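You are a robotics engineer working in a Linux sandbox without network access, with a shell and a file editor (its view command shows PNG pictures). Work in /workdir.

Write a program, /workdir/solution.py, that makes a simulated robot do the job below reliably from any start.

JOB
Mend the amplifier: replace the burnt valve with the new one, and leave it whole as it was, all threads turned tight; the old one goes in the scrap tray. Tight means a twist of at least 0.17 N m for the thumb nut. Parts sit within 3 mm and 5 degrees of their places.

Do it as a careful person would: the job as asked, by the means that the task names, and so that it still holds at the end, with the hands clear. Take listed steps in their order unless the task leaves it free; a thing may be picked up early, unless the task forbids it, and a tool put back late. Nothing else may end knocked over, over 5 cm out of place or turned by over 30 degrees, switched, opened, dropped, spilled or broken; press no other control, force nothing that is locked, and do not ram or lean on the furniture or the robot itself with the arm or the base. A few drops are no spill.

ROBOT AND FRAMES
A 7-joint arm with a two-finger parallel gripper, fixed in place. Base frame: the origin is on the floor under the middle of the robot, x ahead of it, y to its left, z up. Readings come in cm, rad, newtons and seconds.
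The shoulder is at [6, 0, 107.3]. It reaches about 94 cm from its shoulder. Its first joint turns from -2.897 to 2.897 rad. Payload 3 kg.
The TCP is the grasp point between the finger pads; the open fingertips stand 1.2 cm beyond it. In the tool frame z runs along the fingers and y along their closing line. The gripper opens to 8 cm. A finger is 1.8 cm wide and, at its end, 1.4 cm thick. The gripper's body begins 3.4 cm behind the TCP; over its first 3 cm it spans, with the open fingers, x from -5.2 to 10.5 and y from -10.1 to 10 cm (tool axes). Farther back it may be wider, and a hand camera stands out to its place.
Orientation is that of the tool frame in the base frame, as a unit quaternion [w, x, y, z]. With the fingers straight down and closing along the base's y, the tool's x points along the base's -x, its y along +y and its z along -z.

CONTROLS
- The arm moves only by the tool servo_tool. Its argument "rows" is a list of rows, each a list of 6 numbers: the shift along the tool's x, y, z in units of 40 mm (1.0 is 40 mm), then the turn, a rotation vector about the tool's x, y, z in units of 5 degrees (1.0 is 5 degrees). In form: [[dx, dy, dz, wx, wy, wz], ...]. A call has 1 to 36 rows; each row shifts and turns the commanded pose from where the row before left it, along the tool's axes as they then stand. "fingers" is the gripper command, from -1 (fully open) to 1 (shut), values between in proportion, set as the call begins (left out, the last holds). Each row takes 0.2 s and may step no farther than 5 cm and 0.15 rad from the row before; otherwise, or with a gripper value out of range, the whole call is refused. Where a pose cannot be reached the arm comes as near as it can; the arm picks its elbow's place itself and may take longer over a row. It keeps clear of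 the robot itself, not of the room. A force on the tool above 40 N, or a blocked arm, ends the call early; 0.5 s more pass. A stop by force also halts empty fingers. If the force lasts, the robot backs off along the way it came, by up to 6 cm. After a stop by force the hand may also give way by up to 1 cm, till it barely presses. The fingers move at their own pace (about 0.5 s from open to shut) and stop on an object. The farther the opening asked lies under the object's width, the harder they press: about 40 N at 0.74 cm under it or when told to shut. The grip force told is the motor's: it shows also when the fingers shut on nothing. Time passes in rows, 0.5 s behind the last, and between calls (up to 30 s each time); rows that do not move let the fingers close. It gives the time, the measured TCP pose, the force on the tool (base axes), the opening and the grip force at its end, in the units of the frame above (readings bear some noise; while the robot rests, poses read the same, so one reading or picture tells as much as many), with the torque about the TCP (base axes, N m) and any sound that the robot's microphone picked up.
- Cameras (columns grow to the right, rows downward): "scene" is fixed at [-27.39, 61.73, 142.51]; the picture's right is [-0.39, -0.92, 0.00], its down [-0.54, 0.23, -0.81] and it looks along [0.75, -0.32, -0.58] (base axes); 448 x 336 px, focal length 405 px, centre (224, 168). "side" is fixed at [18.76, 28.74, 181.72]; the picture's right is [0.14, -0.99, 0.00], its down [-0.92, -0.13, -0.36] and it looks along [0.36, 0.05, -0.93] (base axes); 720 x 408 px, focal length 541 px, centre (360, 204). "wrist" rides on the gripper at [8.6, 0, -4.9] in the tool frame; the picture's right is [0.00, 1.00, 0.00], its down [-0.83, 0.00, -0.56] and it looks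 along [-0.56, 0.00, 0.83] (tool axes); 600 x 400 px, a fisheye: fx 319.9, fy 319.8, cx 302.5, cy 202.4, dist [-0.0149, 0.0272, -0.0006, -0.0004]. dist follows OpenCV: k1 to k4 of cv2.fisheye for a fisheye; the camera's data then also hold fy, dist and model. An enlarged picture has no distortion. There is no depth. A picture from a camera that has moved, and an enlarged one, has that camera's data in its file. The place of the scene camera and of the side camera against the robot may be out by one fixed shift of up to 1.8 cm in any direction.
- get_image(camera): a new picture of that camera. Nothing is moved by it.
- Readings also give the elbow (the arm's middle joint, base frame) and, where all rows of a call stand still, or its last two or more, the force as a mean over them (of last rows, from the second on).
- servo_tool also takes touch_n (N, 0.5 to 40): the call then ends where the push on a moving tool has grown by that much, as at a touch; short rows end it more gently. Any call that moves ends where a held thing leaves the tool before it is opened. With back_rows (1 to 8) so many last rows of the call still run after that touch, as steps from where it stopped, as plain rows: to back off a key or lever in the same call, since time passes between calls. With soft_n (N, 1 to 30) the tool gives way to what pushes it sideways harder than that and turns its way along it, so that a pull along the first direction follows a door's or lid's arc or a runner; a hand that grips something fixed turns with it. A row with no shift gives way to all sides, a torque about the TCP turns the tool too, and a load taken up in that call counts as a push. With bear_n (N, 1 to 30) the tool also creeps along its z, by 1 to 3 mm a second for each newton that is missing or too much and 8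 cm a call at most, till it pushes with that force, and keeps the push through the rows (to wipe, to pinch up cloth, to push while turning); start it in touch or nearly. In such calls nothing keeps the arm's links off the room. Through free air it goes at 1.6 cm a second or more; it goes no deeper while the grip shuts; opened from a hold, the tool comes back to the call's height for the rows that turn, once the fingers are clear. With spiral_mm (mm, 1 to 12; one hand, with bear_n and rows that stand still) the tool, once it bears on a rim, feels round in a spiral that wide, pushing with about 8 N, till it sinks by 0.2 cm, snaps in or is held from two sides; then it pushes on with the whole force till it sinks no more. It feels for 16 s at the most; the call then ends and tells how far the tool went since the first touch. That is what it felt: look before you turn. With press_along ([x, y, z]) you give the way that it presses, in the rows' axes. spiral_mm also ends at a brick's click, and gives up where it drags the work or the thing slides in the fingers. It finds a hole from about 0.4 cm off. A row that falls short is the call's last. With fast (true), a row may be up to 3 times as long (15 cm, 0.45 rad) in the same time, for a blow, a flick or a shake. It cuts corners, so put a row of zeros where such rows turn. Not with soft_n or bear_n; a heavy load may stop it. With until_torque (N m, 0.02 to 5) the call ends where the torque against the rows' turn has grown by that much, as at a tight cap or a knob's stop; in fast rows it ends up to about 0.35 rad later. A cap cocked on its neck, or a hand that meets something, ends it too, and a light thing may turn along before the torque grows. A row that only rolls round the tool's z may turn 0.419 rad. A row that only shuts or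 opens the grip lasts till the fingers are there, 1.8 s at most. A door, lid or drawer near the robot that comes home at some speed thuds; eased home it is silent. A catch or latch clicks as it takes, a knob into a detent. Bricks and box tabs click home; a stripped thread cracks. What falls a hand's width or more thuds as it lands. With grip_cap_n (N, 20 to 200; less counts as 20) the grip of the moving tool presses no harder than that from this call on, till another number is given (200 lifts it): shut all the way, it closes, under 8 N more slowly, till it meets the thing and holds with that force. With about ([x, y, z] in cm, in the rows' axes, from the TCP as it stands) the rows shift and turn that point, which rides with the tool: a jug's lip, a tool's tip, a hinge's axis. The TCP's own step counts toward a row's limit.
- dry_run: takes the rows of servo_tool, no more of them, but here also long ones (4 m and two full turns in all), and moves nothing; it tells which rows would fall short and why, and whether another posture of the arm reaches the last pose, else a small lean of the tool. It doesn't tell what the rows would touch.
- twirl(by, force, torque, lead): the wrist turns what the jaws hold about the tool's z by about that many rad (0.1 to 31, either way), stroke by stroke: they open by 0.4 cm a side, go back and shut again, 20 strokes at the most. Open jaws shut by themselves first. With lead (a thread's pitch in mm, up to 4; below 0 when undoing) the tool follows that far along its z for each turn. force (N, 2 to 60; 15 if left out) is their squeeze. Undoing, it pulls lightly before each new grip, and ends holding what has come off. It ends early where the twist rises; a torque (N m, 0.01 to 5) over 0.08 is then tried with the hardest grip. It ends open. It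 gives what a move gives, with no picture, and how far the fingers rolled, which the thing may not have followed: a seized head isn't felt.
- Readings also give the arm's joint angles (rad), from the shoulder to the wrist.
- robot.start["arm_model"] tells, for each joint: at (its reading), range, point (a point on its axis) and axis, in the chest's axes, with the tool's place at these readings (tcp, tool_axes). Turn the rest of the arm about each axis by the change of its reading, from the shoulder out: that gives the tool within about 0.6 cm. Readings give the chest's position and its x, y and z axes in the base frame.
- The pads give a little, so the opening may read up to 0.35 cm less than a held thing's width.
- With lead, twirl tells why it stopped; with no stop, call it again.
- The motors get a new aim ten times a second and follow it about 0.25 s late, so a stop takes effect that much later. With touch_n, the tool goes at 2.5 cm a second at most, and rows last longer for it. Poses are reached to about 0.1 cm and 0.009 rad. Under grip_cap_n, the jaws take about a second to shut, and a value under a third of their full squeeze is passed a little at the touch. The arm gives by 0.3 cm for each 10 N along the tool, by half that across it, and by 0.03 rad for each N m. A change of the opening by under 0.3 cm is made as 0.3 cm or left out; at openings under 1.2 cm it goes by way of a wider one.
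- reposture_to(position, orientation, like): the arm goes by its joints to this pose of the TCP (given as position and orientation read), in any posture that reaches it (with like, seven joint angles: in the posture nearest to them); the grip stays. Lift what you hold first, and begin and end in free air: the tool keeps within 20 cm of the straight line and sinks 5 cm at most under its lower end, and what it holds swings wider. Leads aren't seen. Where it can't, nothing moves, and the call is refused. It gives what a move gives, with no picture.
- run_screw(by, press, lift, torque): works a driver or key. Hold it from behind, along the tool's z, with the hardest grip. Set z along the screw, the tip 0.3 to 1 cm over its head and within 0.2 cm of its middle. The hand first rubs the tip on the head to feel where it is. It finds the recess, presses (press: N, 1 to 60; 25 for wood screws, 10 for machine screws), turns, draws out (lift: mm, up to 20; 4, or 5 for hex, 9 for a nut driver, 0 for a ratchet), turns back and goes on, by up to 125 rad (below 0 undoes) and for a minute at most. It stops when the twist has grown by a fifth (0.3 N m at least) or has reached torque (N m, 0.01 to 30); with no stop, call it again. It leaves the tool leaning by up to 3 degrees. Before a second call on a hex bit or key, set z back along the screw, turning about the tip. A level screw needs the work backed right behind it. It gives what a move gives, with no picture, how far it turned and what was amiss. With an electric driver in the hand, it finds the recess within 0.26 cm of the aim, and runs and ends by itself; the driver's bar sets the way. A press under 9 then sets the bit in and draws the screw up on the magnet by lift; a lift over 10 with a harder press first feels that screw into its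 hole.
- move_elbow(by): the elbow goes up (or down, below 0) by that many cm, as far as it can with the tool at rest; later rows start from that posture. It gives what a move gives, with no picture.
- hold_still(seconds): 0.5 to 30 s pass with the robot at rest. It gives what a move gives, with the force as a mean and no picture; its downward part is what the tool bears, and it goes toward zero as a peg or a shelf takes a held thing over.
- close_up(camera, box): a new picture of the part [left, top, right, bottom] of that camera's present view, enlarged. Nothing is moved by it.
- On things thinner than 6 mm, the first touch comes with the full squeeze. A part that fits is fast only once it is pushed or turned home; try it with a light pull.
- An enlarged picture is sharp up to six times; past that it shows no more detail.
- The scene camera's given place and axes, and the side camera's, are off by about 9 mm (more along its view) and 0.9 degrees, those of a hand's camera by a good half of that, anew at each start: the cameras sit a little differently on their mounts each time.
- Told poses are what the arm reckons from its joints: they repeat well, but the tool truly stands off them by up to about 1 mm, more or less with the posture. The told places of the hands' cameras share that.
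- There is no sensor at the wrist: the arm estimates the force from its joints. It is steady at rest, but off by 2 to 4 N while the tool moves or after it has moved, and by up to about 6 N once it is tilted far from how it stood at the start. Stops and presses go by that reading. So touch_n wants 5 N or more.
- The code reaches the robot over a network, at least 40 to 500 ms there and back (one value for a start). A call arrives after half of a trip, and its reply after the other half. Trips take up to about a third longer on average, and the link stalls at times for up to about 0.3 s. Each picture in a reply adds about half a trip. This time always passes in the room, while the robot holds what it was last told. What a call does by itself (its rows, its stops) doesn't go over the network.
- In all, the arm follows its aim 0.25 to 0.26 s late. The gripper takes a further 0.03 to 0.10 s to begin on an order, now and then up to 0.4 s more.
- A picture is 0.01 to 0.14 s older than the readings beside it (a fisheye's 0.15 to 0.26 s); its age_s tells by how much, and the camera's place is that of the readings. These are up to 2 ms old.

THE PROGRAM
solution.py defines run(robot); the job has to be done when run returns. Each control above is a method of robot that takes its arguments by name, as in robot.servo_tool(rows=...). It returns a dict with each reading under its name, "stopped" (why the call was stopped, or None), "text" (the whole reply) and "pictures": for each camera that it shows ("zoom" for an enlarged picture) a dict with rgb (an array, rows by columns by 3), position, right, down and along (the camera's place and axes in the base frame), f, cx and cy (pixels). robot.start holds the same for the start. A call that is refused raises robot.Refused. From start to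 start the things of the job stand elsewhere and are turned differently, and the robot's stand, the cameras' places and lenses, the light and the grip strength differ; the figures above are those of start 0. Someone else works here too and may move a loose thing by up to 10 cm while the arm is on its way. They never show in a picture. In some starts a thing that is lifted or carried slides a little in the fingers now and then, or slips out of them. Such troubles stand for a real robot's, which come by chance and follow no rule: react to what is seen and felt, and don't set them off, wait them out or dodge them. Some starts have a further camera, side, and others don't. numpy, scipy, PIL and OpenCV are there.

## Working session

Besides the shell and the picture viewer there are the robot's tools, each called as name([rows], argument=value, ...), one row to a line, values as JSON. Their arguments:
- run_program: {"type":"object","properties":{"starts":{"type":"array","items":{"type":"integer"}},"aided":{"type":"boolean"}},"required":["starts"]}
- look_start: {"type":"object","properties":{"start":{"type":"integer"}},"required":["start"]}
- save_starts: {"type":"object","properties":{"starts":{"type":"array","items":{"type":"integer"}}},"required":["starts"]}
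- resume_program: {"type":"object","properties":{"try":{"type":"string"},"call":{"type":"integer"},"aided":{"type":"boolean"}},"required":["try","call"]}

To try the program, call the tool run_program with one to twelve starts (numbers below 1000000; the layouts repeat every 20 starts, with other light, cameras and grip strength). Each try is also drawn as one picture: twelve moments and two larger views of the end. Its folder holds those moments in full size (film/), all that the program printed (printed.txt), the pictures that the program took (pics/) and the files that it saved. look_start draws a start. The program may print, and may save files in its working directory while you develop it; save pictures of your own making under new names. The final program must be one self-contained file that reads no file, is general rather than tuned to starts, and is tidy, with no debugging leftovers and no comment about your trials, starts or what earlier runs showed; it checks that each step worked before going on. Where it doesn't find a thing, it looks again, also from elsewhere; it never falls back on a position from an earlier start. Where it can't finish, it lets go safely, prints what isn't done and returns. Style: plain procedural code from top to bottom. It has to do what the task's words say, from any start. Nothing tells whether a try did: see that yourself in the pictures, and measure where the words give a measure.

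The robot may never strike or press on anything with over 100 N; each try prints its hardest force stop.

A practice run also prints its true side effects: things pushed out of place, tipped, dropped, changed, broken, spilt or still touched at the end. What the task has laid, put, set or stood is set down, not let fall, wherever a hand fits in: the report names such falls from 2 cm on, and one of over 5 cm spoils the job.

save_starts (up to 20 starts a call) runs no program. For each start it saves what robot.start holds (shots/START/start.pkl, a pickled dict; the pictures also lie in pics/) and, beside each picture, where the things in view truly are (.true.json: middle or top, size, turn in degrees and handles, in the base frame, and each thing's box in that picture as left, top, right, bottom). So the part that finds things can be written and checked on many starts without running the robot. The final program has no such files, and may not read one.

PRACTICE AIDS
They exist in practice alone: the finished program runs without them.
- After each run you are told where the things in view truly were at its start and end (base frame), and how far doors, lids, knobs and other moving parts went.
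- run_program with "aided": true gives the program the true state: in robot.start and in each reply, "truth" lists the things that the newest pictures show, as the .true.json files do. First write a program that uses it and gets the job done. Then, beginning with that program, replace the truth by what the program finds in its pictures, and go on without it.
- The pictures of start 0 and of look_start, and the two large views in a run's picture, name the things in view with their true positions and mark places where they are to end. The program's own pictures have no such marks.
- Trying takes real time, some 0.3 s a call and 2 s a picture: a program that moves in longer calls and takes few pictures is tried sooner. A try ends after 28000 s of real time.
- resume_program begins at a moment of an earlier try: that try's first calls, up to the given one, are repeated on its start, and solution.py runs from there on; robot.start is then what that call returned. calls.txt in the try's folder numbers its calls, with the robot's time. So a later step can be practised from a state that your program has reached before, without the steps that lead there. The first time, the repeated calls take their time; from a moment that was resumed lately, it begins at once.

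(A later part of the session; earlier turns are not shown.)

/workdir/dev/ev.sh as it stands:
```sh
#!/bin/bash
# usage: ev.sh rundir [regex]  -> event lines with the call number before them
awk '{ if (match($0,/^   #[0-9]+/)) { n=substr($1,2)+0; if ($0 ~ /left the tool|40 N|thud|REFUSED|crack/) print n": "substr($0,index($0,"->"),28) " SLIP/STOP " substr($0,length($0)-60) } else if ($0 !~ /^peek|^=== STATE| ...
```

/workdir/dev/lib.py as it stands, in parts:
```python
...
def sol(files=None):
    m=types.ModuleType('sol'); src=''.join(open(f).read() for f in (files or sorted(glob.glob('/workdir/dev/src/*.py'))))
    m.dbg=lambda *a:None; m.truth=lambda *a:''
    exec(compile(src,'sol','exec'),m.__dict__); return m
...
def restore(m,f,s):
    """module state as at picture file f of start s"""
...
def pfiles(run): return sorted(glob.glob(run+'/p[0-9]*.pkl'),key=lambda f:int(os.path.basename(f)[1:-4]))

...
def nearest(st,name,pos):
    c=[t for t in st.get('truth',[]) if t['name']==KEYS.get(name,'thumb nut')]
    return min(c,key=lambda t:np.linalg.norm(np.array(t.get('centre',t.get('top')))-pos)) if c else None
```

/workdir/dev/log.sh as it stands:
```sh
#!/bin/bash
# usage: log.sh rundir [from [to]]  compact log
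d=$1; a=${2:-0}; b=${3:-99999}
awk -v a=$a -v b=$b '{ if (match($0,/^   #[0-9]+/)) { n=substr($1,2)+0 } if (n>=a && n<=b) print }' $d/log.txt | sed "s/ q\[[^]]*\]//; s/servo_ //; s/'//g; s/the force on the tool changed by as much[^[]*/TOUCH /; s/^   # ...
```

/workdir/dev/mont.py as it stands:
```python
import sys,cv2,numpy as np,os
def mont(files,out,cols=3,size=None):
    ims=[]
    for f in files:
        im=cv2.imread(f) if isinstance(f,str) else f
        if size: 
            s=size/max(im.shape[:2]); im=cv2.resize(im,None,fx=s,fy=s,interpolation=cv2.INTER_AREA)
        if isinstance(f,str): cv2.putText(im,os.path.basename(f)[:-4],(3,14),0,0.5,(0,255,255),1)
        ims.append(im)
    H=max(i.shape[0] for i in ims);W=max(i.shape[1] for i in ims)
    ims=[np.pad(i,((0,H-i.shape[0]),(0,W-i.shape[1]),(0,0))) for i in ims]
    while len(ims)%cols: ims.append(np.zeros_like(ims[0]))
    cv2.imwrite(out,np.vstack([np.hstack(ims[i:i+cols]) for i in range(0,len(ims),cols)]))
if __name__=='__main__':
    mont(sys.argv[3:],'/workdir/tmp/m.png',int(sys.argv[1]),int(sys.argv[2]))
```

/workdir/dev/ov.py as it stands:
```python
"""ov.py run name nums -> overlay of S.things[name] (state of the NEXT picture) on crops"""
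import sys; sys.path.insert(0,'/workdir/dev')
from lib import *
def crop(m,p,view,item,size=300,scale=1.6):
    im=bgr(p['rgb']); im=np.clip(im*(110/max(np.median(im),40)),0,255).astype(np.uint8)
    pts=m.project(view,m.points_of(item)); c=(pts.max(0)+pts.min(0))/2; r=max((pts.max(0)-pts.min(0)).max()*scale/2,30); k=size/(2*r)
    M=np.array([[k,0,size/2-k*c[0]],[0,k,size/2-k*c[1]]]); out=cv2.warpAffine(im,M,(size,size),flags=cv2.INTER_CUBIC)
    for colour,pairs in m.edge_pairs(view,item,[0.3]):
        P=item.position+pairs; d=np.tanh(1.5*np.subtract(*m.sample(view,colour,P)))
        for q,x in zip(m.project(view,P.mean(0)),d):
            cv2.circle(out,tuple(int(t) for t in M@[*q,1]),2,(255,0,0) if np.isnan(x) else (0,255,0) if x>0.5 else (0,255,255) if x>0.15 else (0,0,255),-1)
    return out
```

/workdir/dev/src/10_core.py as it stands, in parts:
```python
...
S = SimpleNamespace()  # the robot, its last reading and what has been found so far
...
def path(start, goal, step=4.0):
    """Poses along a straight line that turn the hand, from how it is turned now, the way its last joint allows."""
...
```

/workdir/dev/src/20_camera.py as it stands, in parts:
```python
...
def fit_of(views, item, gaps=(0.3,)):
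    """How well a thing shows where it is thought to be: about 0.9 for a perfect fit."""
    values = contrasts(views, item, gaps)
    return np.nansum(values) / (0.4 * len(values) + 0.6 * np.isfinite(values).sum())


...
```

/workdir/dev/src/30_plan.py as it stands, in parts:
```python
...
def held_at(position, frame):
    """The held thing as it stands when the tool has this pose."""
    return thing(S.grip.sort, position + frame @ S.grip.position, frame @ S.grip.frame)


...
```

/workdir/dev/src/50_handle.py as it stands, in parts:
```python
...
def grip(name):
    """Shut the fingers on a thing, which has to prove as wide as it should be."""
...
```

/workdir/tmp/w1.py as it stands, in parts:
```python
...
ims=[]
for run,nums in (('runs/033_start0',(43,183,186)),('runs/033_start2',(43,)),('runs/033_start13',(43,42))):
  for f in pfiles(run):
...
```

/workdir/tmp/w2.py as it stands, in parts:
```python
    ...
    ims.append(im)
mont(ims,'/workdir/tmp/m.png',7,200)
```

```bash
cd /workdir; echo 11; W=120 dev/ev.sh runs/035_start11 'bar|SABO|SLIP' | grep -vE "step|still" | sed -n '10,32p'; echo 38; W=120 dev/ev.sh runs/035_start38 'bar|SABO|SLIP' | grep -vE "step|still" | sed -n '3,20p'
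```

```text
11
231: !!! SABOTAGE bar [ -9.3 -10.8 13.9]
232: -> [-9.42, -10.88, 13.88] F[ SLIP/STOP 0.0, 0.16, 2.66, -0.0, 0.48, 1.17] thud [follow<travel<park]
233: !!! mishap the bar slipped out of the fingers
238: search bar [-18.7 -12.2 0.5] [188. -0.] 0.73 T[-18.6 -12.2 0.4] 7 t180
244: sight bar [-18.61 -12.19 0.5 ] [188.1 -0. ] 0.88 0.81 T[-18.6 -12.2 0.4] 7 t180
261: !!! SABOTAGE old valve [ 9.7 -5.8 14.1]
367: sight bar [-18.61 -12.14 0.5 ] [187.9 -0. ] 0.83 0.72 T[-18.6 -12.2 0.4] 7 t180
375: -> [-0.14, -3.19, 18.86] F[- SLIP/STOP nded pose is now the measured one [follow<travel<lower_onto]
375: !!! mishap the bar slipped out of the fingers
380: search bar [ 0.3 -8. 1.2] [191. -0.] 0.84 T[ 0.4 -8. 1.1] 10 t90
386: sight bar [ 0.65 -7.86 1.2 ] [190.9 -0. ] 0.82 0.78 T[ 0.4 -8. 1.1] 10 t90
386: nudge bar [-8. -0. 0.] [-4.9 -0.9 0. ] [ 0. 0. -1.]
404: sight bar [-4.41 -9.01 1.2 ] [191. -0.] 0.84 0.79 T[-4.4 -9. 1.1] 10 t90
412: sight bar [-4.19 -9. 1.2 ] [191.2 -0. ] 0.83 0.79 T[-4.4 -9. 1.1] 10 t90
420: park bar [-15.5 -13. 1.7] -45 -90
431: sight bar [ -6.45 -12.89 1.2 ] [179.9 -0. ] 0.81 0.76 T[ -6.2 -13. 1.1] 0 t90
449: sight bar [ -6.04 -10.88 1.2 ] [178.8 -0. ] 0.84 0.78 T[ -6.1 -11. 1.1] -1 t90
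467: sight bar [-6.31 -8.82 1.2 ] [178.1 -0. ] 0.82 0.77 T[-6.1 -8.8 1.1] -2 t90
484: sight bar [-5.94 -6.78 1.2 ] [177.8 -0. ] 0.76 0.72 T[-6.1 -6.8 1.1] -2 t90
484: nudge bar [-3. -0. 0.] [-3. 0.1 0. ] [ 0. 0. -1.]
500: sight bar [-8.96 -6.74 1.2 ] [177.6 -0. ] 0.78 0.73 T[-8.9 -6.8 1.1] -2 t90
506: sight bar [-8.81 -6.75 1.2 ] [177.7 -0. ] 0.76 0.69 T[-8.9 -6.8 1.1] -2 t90
513: park bar [-42.7 5.2 1.6] -15 -90
38
301: park bar [38. 1. 1.4] 0 90
302: !!! SABOTAGE bar [-0. -6.4 13.9]
303: -> [0.02, -6.36, 13.92] F[0. SLIP/STOP .2, 0.18, 2.38, -0.06, 0.56, 1.33] thud [follow<travel<park]
304: !!! mishap the bar slipped out of the fingers
309: search bar [-0.4 -7.7 1.2] [179. -0.] 0.77 T[-0.1 -7.7 1.2] -1 t90
315: sight bar [-0.45 -7.65 1.2 ] [178.7 -0. ] 0.74 0.73 T[-0.1 -7.7 1.2] -1 t90
315: nudge bar [-8. -0. 0.] [-5. 0.1 0. ] [ 0. 0. -1.]
331: sight bar [-5.42 -7.69 1.2 ] [178.8 -0. ] 0.74 0.67 T[-5.2 -7.7 1.2] -1 t90
337: sight bar [-4.99 -7.69 1.2 ] [179.2 -0. ] 0.78 0.74 T[-5.2 -7.7 1.2] -1 t90
337: nudge bar [-4. -0. 0.] [-4. 0.1 0. ] [ 0. 0. -1.]
353: sight bar [-9.39 -7.73 1.2 ] [179. -0.] 0.76 0.67 T[-9.2 -7.8 1.2] -1 t90
359: sight bar [-9.48 -7.73 1.2 ] [179.1 -0. ] 0.78 0.75 T[-9.2 -7.8 1.2] -1 t90
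366: park bar [-19.6 -15. 1.4] 0 90
377: sight bar [ -9.5 -15.13 1.2 ] [179.7 -0. ] 0.81 0.75 T[ -9.6 -15.1 1.2] 0 t90
393: sight bar [-10.09 -12.87 1.2 ] [179.3 -0. ] 0.78 0.72 T[ -9.6 -12.9 1.2] -1 t90
410: sight bar [ -9.83 -10.69 1.2 ] [178.7 -0. ] 0.79 0.73 T[ -9.6 -10.7 1.2] -1 t90
426: sight bar [-9.39 -8.4 1.2 ] [179.2 -0. ] 0.79 0.74 T[-9.5 -8.4 1.2] -1 t90
433: park bar [-31.5 -13. 1.4] 0 90
```

```bash
cd /workdir; echo 25; W=130 dev/ev.sh runs/035_start25 | sed -n '4,34p'; echo 34;  W=130 dev/ev.sh runs/035_start34 | awk -F: '$1>330' | head -42
```

```text
25
50: survey tray [26. -0.4 1.5] 0.69
50: survey holder [-24.9 -4.1 1.1] 0.79
50: survey new valve [-25.6 5.4 1.6] 0.65
50: clutter 101 -51.0 front -20.999999999999996
50: === step stand_new_valve ()
56: sight holder [-24.92 -4.06 1.1 ] [179.7 -0. ] 0.76 0.73 T[-24.9 -4. 1.1] 0 t0
62: sight new valve [-25.71 5.41 1.57] [228.7 -0. ] 0.76 0.66 T[-25.7 5.5 1.5] -29 t92
66: still there new valve 1.0 0.67
69: park new valve [-39.8 -1.7 1.6] 0 -90
80: sight new valve [-39.88 -1.96 1.57] [237.6 -0. ] 0.77 0.68 T[-39.9 -1.9 1.5] -20 t92
84: still there new valve 1.0 0.84
88: !!! SABOTAGE new valve [-35.1 -1.2 7.1]
90: !!! mishap the new valve slipped out of the fingers
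92: === step stand_new_valve ()
98: sight holder [-24.92 -4.1 1.1 ] [269.9 -0. ] 0.77 0.75 T[-24.9 -4. 1.1] 0 t0
101: search new valve [-36.7 -2.1 1.6] [266. -0.] 0.76 T[-36.7 -2.1 1.5] 169 t93
107: sight new valve [-36.65 -2.09 1.57] [265.3 -0. ] 0.74 0.63 T[-36.7 -2.1 1.5] 169 t93
112: still there new valve 1.0 0.76
115: park new valve [-38. -1.7 1.7] 0 90
127: sight new valve [-37.83 -2.02 1.57] [267.9 -0. ] 0.69 0.61 T[-38. -2. 1.5] 172 t93
131: still there new valve 1.0 0.84
137: grip check -10 0.52 0.29
139: still there holder 0.78 0.68
191: !!! mishap the new valve does not go into the holder
192: === step stand_new_valve ()
198: sight holder [-25.09 -3.88 1.1 ] [180.1 -0. ] 0.48 0.45 T[-25. -3.8 1.1] 0 t0
201: search holder [-25.1 -3.9 1.1] [269. -0.] 0.63 T[-25. -3.8 1.1] 0 t0
207: sight holder [-25.07 -3.85 1.1 ] [179.1 -0. ] 0.45 0.45 T[-25. -3.8 1.1] 0 t0
210: search holder [-11.5 -20.3 1.1] [230. -0.] 0.18 T[-25. -3.8 1.1] 0 t0
214: search holder [-22.5 -4. 1.1] [265. -0.] 0.2 T[-25. -3.8 1.1] 0 t0
217: search holder [13. 8.3 1.1] [190. -0.] 0.13 T?
34
333: !!! SABOTAGE new valve [ 3.6 -2.1 14.1]
335: !!! mishap the arm fell short of a pose
336: === step plug_new_valve ()
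344: sight holder [-14.27 -12.25 1.1 ] [184. -0.] 0.74 0.69 T[-14.3 -12.2 1.1] 3 t0
348: grip check 8 0.4 0.34
350: still there holder 0.82 0.79
402: !!! mishap the new valve does not go into the holder
403: === step plug_new_valve ()
411: sight holder [-14.31 -12.63 1.1 ] [93.8 -0. ] 0.76 0.71 T[-14.4 -12.6 1.1] 2 t0
415: grip check 8 0.39 0.28
417: still there holder 0.82 0.78
470: !!! mishap the new valve does not go into the holder
471: === step plug_new_valve ()
478: sight holder [-14.2 -12.64 1.1 ] [182.6 -0. ] 0.78 0.73 T[-14.2 -12.6 1.1] 2 t0
482: grip check 8 0.39 0.3
484: still there holder 0.82 0.79
536: !!! mishap the new valve does not go into the holder
537: === step plug_new_valve ()
543: -> [-8.96, -15.76, 15.0] F[- SLIP/STOP anded pose is now the measured one [follow<travel<look_from]
543: !!! mishap the new valve slipped out of the fingers
545: === step plug_new_valve ()
548: search new valve [ 1.1 -8.9 7.1] [121. -0.] 0.37 T[ -954.3 109.5 -6077.1] 64 t171
555: sight new valve [ 5.47 -3.33 1.57] [-55.2 -0. ] 0.22 0.18 T[ -954.3 109.5 -6077.1] 64 t171
558: search new valve [ -7. -19.7 8.2] [ 6. -25.] 0.51 T[ -954.3 109.5 -6077.1] 64 t171
564: sight new valve [-15.88 -20.18 8.21] [-93. -25.] 0.27 0.23 T[ -954.3 109.5 -6077.1] 64 t171
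567: search new valve [-22.1 -20.8 3.8] [153. -45.] 0.47 T[ -954.3 109.5 -6077.1] 64 t171
573: sight new valve [-12.95 -21.24 3.76] [ 17.3 -45. ] 0.29 0.26 T[ -954.3 109.5 -6077.1] 64 t171
576: search new valve [12.9 -3. 2.7] [ 4. 20.] 0.47 T[ -954.3 109.5 -6077.1] 64 t171
582: sight new valve [20.18 -6.15 3.76] [126.8 -45. ] 0.27 0.23 T[ -954.3 109.5 -6077.1] 64 t171
585: search new valve [19.2 5.2 8.3] [ 7. 25.] 0.48 T[ -954.3 109.5 -6077.1] 64 t171
591: sight new valve [27.5 5.71 1.97] [180.1 -0. ] 0.26 0.27 T[ -954.3 109.5 -6077.1] 64 t171
594: search new valve [-34.2 -18.1 8.2] [165. -25.] 0.5 T[ -954.3 109.5 -6077.1] 64 t171
600: sight new valve [-43.89 -18.26 7.07] [167.2 -0. ] 0.15 0.15 T[ -954.3 109.5 -6077.1] 64 t171
603: search new valve [26.1 -6.6 7.1] [178. -0.] 0.42 T[ -954.3 109.5 -6077.1] 64 t171
609: sight new valve [30.23 -5.15 2.57] [ 90.1 -20. ] 0.29 0.29 T[ -954.3 109.5 -6077.1] 64 t171
609: !!! mishap the new valve was not found
611: === step plug_new_valve ()
614: search new valve [-13.7 -4. 8.2] [188. -25.] 0.38 T[ -954.3 109.5 -6077.1] 64 t171
620: sight new valve [-11.69 -3.35 1.57] [188.3 -0. ] 0.28 0.23 T[ -954.3 109.5 -6077.1] 64 t171
623: search new valve [ -7.5 -20. 8.2] [ 7. -25.] 0.48 T[ -954.3 109.5 -6077.1] 64 t171
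629: sight new valve [-11.43 -16.23 8.21] [ 84.4 -25. ] 0.26 0.24 T[ -954.3 109.5 -6077.1] 64 t171
632: search new valve [-24.4 -20.9 3.8] [-2. -0.] 0.46 T[ -954.3 109.5 -6077.1] 64 t171
```

```bash
cd /workdir; W=140 dev/log.sh runs/035_start25 131 152 | grep -v hold_s; cat > tmp/w3.py <<'E'
import sys; sys.path.insert(0,'/workdir/dev')
from lib import *
from ov import crop
m=sol(); S=m.S
ims=[]
for run,ns in (('runs/035_start25',(137,139,195)),('runs/033_start0',(73,)),('runs/033_start13',(138,)),('runs/033_start2',(93,))):
  for f in pfiles(run):
    n=int(os.path.basename(f)[1:-4])
    if n in ns:
        p,v=restore(m,f,13)
        it=m.held_at(S.position,S.frame)
        T=nearest(vars(S),'new valve',it.position)
        print(run,n,'grip',S.grip.position.round(2),round(S.grip.lean/m.DEG),'true centre in tool',((np.array(T['centre'])-S.position)@S.frame).round(2),T.get('tilt'),'w',S.width)
        im=crop(m,p,v,it,400,1.7); cv2.putText(im,'%d %.2f'%(n,m.fit_of([v],it)),(3,18),0,0.6,(0,255,255),2); ims.append(im)
mont(ims,'/workdir/tmp/m.png',3,400)
E
python3 tmp/w3.py
```

```text
#131 get_image {camera: wrist} [look<still_there<reach_for]
still there new valve 1.0 0.84
#132 207s {rows: 15,touch_n: 6} -> [-37.89,-0.04,1.73] F[-2.1,0.9,-0.1] Mz0.25 w5.15 g0 [follow<feel<reach_for]
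#133 208s {rows: 1,fingers: 1.0} -> [-37.89,-0.04,1.72] F[-2.1,0.9,0.2] Mz0.28 w2.72 g32 [fingers<grip<grip]
#134 209s {rows: 2} -> [-37.86,-0.11,4.69] F[-2.1,0.5,0.5] Mz-0.05 w2.72 g32 [follow<rise<pick_up]
#135 214s {rows: 21} -> [-24.75,-4.16,11.34] F[-0.5,0.3,-0.7] Mz0.21 w2.68 g32 [follow<travel<put_in_holder]
#137 get_image {camera: wrist} [look<check_grip<put_in_holder]
grip check -10 0.52 0.29
#139 get_image {camera: wrist} [look<still_there<put_in_holder]
still there holder 0.78 0.68
#140 218s {rows: 2} -> [-24.75,-4.11,9.59] F[-0.1,0.6,-0.7] Mz-0.07 w2.68 g32 [follow<put_in_holder<stand_new_valve]
#141 220s {rows: 21,touch_n: 6} -> [-24.76,-4.16,8.9] F[0.5,1.0,0.4] Mz-0.08 w2.68 g32 stopped in row 6: TOUCH [follow<feel<put_in_holder]
#142 222s {rows: 16,touch_n: 6} -> [-24.73,-4.17,8.89] F[0.0,-0.7,1.3] Mz-0.05 w2.68 g32 stopped in row 4: TOUCH [follow<feel<put_in_holder]
#143 222s {rows: 1} -> [-24.74,-4.15,9.61] F[0.4,-0.4,-0.7] Mz-0.05 w2.68 g32 [follow<rise<put_in_holder]
#144 223s {rows: 1} -> [-24.96,-3.97,9.53] F[-0.5,-0.7,-0.9] Mz0.09 w2.68 g32 [follow<put_in_holder<stand_new_valve]
#145 225s {rows: 20,touch_n: 6} -> [-24.87,-3.96,8.9] F[-0.8,0.4,2.1] Mz-0.06 w2.68 g32 stopped in row 7: TOUCH [follow<feel<put_in_holder]
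#146 227s {rows: 16,touch_n: 6} -> [-24.85,-3.99,8.9] F[-1.2,1.1,2.3] Mz-0.03 w2.68 g32 stopped in row 3: TOUCH [follow<feel<put_in_holder]
#147 228s {rows: 1} -> [-24.89,-3.97,9.54] F[-1.1,0.7,-0.2] Mz-0.01 w2.68 g32 [follow<rise<put_in_holder]
#148 229s {rows: 1} -> [-24.65,-4.27,9.49] F[-1.1,0.9,-1.3] Mz-0.02 w2.68 g32 [follow<put_in_holder<stand_new_valve]
#149 231s {rows: 20,touch_n: 6} -> [-24.63,-4.28,8.91] F[-0.9,-0.1,1.3] Mz0.11 w2.68 g32 stopped in row 7: TOUCH [follow<feel<put_in_holder]
#150 232s {rows: 16,touch_n: 6} -> [-24.6,-4.3,8.9] F[-0.3,0.5,1.5] Mz-0.07 w2.68 g32 stopped in row 4: TOUCH [follow<feel<put_in_holder]
#151 233s {rows: 1} -> [-24.6,-4.29,9.51] F[0.2,0.6,-1.4] Mz-0.29 w2.68 g32 [follow<rise<put_in_holder]
#152 234s {rows: 1} -> [-25.03,-4.16,9.53] F[-1.3,0.3,-1.7] Mz-0.08 w2.68 g32 [follow<put_in_holder<stand_new_valve]
runs/035_start25 137 grip [1.31 0.   1.52] 47 true centre in tool [ 0.86 -0.07  2.44] 11 w 2.68
runs/035_start25 139 grip [1.31 0.   1.52] 47 true centre in tool [ 0.86 -0.07  2.44] 11 w 2.68
runs/035_start25 195 grip [1.31 0.   1.52] 47 true centre in tool [ 0.88 -0.01  2.45] 56 w 2.68
runs/033_start0 73 grip [1.45 0.   1.35] 51 true centre in tool [1.4  0.05 1.41] 1 w 2.78
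runs/033_start13 138 grip [ 1.21 -0.    1.71] 51 true centre in tool [ 1.14 -0.01  1.8 ] 1 w 2.76
runs/033_start2 93 grip [1.48 0.   1.34] 51 true centre in tool [1.37 0.05 1.52] 1 w 2.76
```

View /workdir/tmp/m.png

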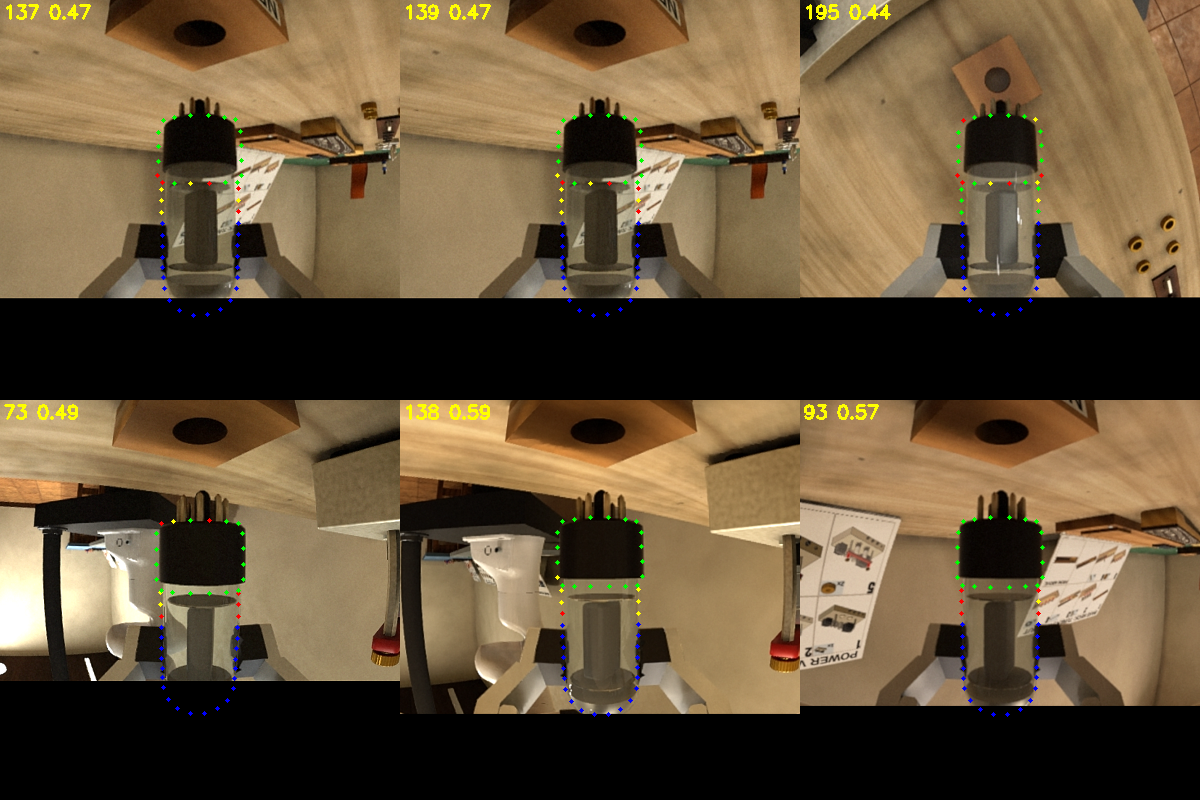

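```bash
cd /workdir; W=130 dev/ev.sh runs/035_start19 'valve|grip check' | awk -F: '$1>330' | grep -v step | head -30; n=$(W=130 dev/ev.sh runs/035_start19 'pins do not' | head -1 | cut -d: -f1); W=150 dev/log.sh runs/035_start19 $((n-17)) $((n-2)) | grep -v hold_s;  n=$(W=130 dev/ev.sh runs/035_start19 'snap home' | head -1 | cut -d: -f1); W=150 dev/log.sh runs/035_start19 $((n-14)) $((n-1)) | grep -v hold_s; echo 26; W=130 dev/ev.sh runs/035_start26 'new valve|SABO' | awk -F: '$1>300' | grep -v step | head -22
```

```text
344: grip check -2 0.79 0.77
358: sight old valve [25.5 -1.34 1.97] [89. -0.] 0.99 0.98 T[25.6 -1.2 1.9] 179 t93
364: sight new valve [-24.96 -3.91 5.35] [135. 90.] 0.65 0.59 T[-24.9 -3.9 5.3] -91 t0
368: still there new valve 1.0 0.52
378: grip check -2 0.5 0.48
387: !!! mishap the new valve's pins do not find their holes
397: grip check -2 0.55 0.48
409: sight new valve [-25.04 -4.03 5.35] [135. 90.] 0.65 0.6 T[-25.1 -4. 5.3] -122 t0
413: still there new valve 1.0 0.55
422: grip check -2 0.52 0.52
432: !!! mishap the new valve does not snap home
442: grip check -4 0.61 0.4
454: sight new valve [-25.15 -3.97 5.35] [135. 90.] 0.65 0.6 T[-25.2 -3.9 5.3] -146 t0
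458: still there new valve 1.0 0.59
467: grip check -2 0.53 0.49
476: !!! mishap the new valve's pins do not find their holes
486: grip check -4 0.58 0.47
498: sight new valve [-25.18 -4.06 5.35] [135. 90.] 0.65 0.6 T[-25.2 -4.1 5.3] -23 t0
502: still there new valve 1.0 0.49
511: grip check -2 0.53 0.5
659: sight old valve [25.53 -1.32 1.97] [89.5 -2.2] 1.0 0.99 T[25.6 -1.2 1.9] 179 t93
#370 926s {rows: 1,fingers: 1.0} -> [-24.99,-3.83,8.13] F[1.1,-0.9,0.9] Mz-0.36 w2.75 g38 [fingers<grip<grip]
#371 927s {rows: 1,fingers: -0.08} -> [-24.98,-3.82,8.13] F[0.9,-0.9,0.7] Mz-0.36 w4.35 g0 [fingers<release<pick_up]
#372 930s {rows: 12} -> [-25.0,-3.75,8.2] F[1.4,-1.5,-0.1] Mz-0.29 w4.35 g0 [follow<pick_up<plug_new_valve]
#373 931s {rows: 1,fingers: 1.0} -> [-25.0,-3.75,8.2] F[1.3,-1.5,-0.2] Mz-0.28 w2.78 g38 [fingers<grip<grip]
#374 932s {rows: 2} -> [-24.97,-3.78,11.17] F[-1.0,-0.1,-0.6] Mz-0.39 w2.78 g38 [follow<rise<pick_up]
#375 933s move_e {by: 30} -> [-24.95,-3.77,11.21] F[0.8,-1.0,-0.2] Mz-0.31 w2.78 g38 [raise_elbow<travel<plug_new_valve]
#376 938s {rows: 18} -> [3.6,0.01,15.0] F[-0.8,-0.5,-0.7] Mz-0.28 w2.78 g38 [follow<travel<plug_new_valve]
#378 get_image {camera: wrist} [look<check_grip<plug_new_valve]
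grip check -2 0.5 0.48
#379 943s {rows: 22,touch_n: 6} -> [3.63,0.06,13.05] F[1.2,-1.4,1.6] Mz-0.37 w2.78 g38 stopped in row 16: TOUCH [follow<feel<plug_new_valve]
#380 945s {rows: 12,bear_n: 5,until_torque: 0.15} -> [3.62,0.04,13.1] F[-0.2,-1.4,-0.6] Mz-0.23 w2.78 g38 stopped in row 7: the torque grew by the amo
#381 946s {rows: 12,bear_n: 5,until_torque: 0.15} -> [3.62,0.05,13.11] F[0.1,-0.5,1.2] Mz-0.16 w2.78 g38 stopped in row 3: the torque grew by the amou
#382 949s {rows: 12,bear_n: 5,until_torque: 0.15} -> [3.7,0.05,13.13] F[1.9,0.0,7.1] Mz-0.16 w2.78 g38 [plug_new_valve]
#383 952s {rows: 12,bear_n: 5,until_torque: 0.15} -> [3.67,0.06,13.12] F[0.2,0.3,5.1] Mz-0.20 w2.78 g38 [plug_new_valve]
#384 955s {rows: 12,bear_n: 5,until_torque: 0.15} -> [3.67,0.04,13.03] F[-0.5,-0.6,3.3] Mz-0.40 w2.78 g38 [plug_new_valve]
#385 957s {rows: 12,bear_n: 5,until_torque: 0.15} -> [3.7,0.02,13.01] F[1.3,-1.3,2.4] Mz-0.32 w2.78 g38 stopped in row 3: the torque grew by the amoun
#418 1009s {rows: 1,fingers: 1.0} -> [-25.04,-4.02,8.06] F[-0.3,-1.0,0.0] Mz-0.37 w2.69 g38 [fingers<grip<grip]
#419 1010s {rows: 2} -> [-24.95,-4.05,11.05] F[-1.9,-0.9,-2.0] Mz-0.42 w2.69 g38 [follow<rise<pick_up]
#420 1015s {rows: 18} -> [3.57,0.08,14.82] F[-1.1,-1.0,-0.4] Mz-0.34 w2.69 g38 [follow<travel<plug_new_valve]
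#422 get_image {camera: wrist} [look<check_grip<plug_new_valve]
grip check -2 0.52 0.52
#423 1020s {rows: 22,touch_n: 6} -> [3.57,0.01,13.0] F[-1.8,-1.0,0.3] Mz-0.15 w2.69 g38 stopped in row 16: TOUCH [follow<feel<plug_new_valve]
#424 1023s {rows: 12,bear_n: 5,until_torque: 0.15} -> [3.57,0.02,12.37] F[0.4,0.7,1.4] Mz-0.14 w2.69 g38 stopped in row 12: the torque grew by the amo
#425 1026s {rows: 10,bear_n: 28} -> [3.65,0.08,11.97] F[-3.1,8.2,26.9] Mz-0.01 w2.69 g38 [plug_new_valve]
#426 1029s {rows: 10,bear_n: 28} -> [3.68,0.09,11.97] F[-3.0,8.2,26.8] Mz0.04 w2.69 g38 [plug_new_valve]
#427 1031s {rows: 10,bear_n: 28} -> [3.68,0.12,11.92] F[-3.1,8.9,28.4] Mz0.07 w2.69 g38 [plug_new_valve]
#429 1033s {rows: 1} -> [3.67,0.09,12.04] F[-0.4,1.4,9.5] Mz0.00 w2.69 g38 [ease<plug_new_valve]
#431 1035s {rows: 1} -> [3.67,0.08,12.04] F[0.2,-1.1,3.3] Mz-0.01 w2.69 g38 [ease<plug_new_valve]
26
307: !!! SABOTAGE new valve [-19. -4.7 12.3]
309: !!! mishap the new valve slipped out of the fingers
315: search new valve [-18.8 1.3 1.6] [-96. -0.] 0.67 T[-18.9 1.4 1.5] -178 t93
323: sight new valve [-18.92 1.34 1.57] [-95.5 -0. ] 0.72 0.66 T[-18.9 1.4 1.5] -178 t93
335: sight new valve [-18.93 1.33 1.57] [-95.9 -0. ] 0.73 0.66 T[-18.9 1.4 1.5] -178 t93
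335: !!! mishap the new valve cannot be got at
349: sight new valve [-18.93 1.34 1.57] [-96.1 -0. ] 0.74 0.67 T[-18.9 1.4 1.5] -178 t93
349: !!! mishap the new valve cannot be got at
364: sight new valve [-18.96 1.34 1.57] [-95.6 -0. ] 0.74 0.68 T[-18.9 1.4 1.5] -178 t93
364: !!! mishap the new valve cannot be got at
378: sight new valve [-18.93 1.35 1.57] [-95.3 -0. ] 0.74 0.66 T[-18.9 1.4 1.5] -178 t93
378: nudge new valve [ 9. -0. 0.] [-0.6 -5. 0. ] [ 0. 0. -1.]
381: still there new valve 0.72 0.83
394: sight new valve [-19.34 -3.6 1.57] [-96.4 -0. ] 0.78 0.69 T[-19.3 -3.5 1.5] -177 t92
400: sight new valve [-19.21 -3.6 1.57] [-95.1 -0. ] 0.74 0.65 T[-19.3 -3.5 1.5] -177 t92
400: nudge new valve [0.8 1.8 0. ] [ 3.5 -1.1 0. ] [ 0. 0. -1.]
403: still there new valve 0.8 0.83
416: sight new valve [-17.48 -4.55 1.57] [-96.5 -0. ] 0.77 0.68 T[-17.5 -4.4 1.5] 174 t92
420: still there new valve 0.93 0.59
423: park new valve [-39. -9.8 2.1] 15 -90
434: sight new valve [-38. -7.97 1.57] [-120.8 -0. ] 0.82 0.72 T[-38. -8. 1.5] 149 t92
438: still there new valve 1.0 0.86
```

```bash
cd /workdir && wc -l dev/src/* && cat dev/build.sh && cat dev/sabotage.py
```

```text
  288 dev/src/10_core.py
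  304 dev/src/20_camera.py
  187 dev/src/30_plan.py
  291 dev/src/40_look.py
  263 dev/src/50_handle.py
  168 dev/src/60_fasten.py
  185 dev/src/70_valves.py
   54 dev/src/80_job.py
 1740 total
#!/bin/bash
# usage: build.sh [dev [extra.py]] | final
cd /workdir
if [ "$1" = final ]; then
  cat dev/src/*.py | grep -v '^\s*dbg(' > solution.py
else
  cat dev/src/*.py $2 dev/debug.py > solution.py
fi
python3 -m py_compile solution.py


# ======== development only: drops held things on purpose
import zlib as _zlib
_SAB = SimpleNamespace(rng=None, left=None, count=0, per={})
_SAB_P, _SAB_MAX, _SAB_SALT = 0.4, 4, 0
_servo0, _grip0 = servo, grip
def grip(name):
    _grip0(name)
    if _SAB.rng is None:
        _SAB.rng = np.random.default_rng(_zlib.crc32(S.camera_error.tobytes()) + _SAB_SALT)
    _SAB.left = _SAB.rng.uniform(2.5, 30) if _SAB.rng.random() < _SAB_P and _SAB.count < _SAB_MAX and _SAB.per.get(name, 0) < 2 else None

def servo(rows, **options):
    if S.holding and _SAB.left is not None and not options:
        way = np.cumsum([4 * np.linalg.norm(r[:3]) for r in rows])
        if way[-1] > _SAB.left:
            k = int(np.argmax(way > _SAB.left)) + 1
            _SAB.left = None; _SAB.count += 1; _SAB.per[S.holding] = _SAB.per.get(S.holding, 0) + 1
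            _servo0(rows[:k])
            dbg("!!! SABOTAGE", S.holding, on_bench(S.position).round(1))
            print("sabotage", S.holding)
            S.robot.servo_tool(rows=[STILL], fingers=1 - (S.width + 0.7) / 4)
            return _servo0([STILL], fingers=1.0)
        _SAB.left -= way[-1]
    return _servo0(rows, **options)
```

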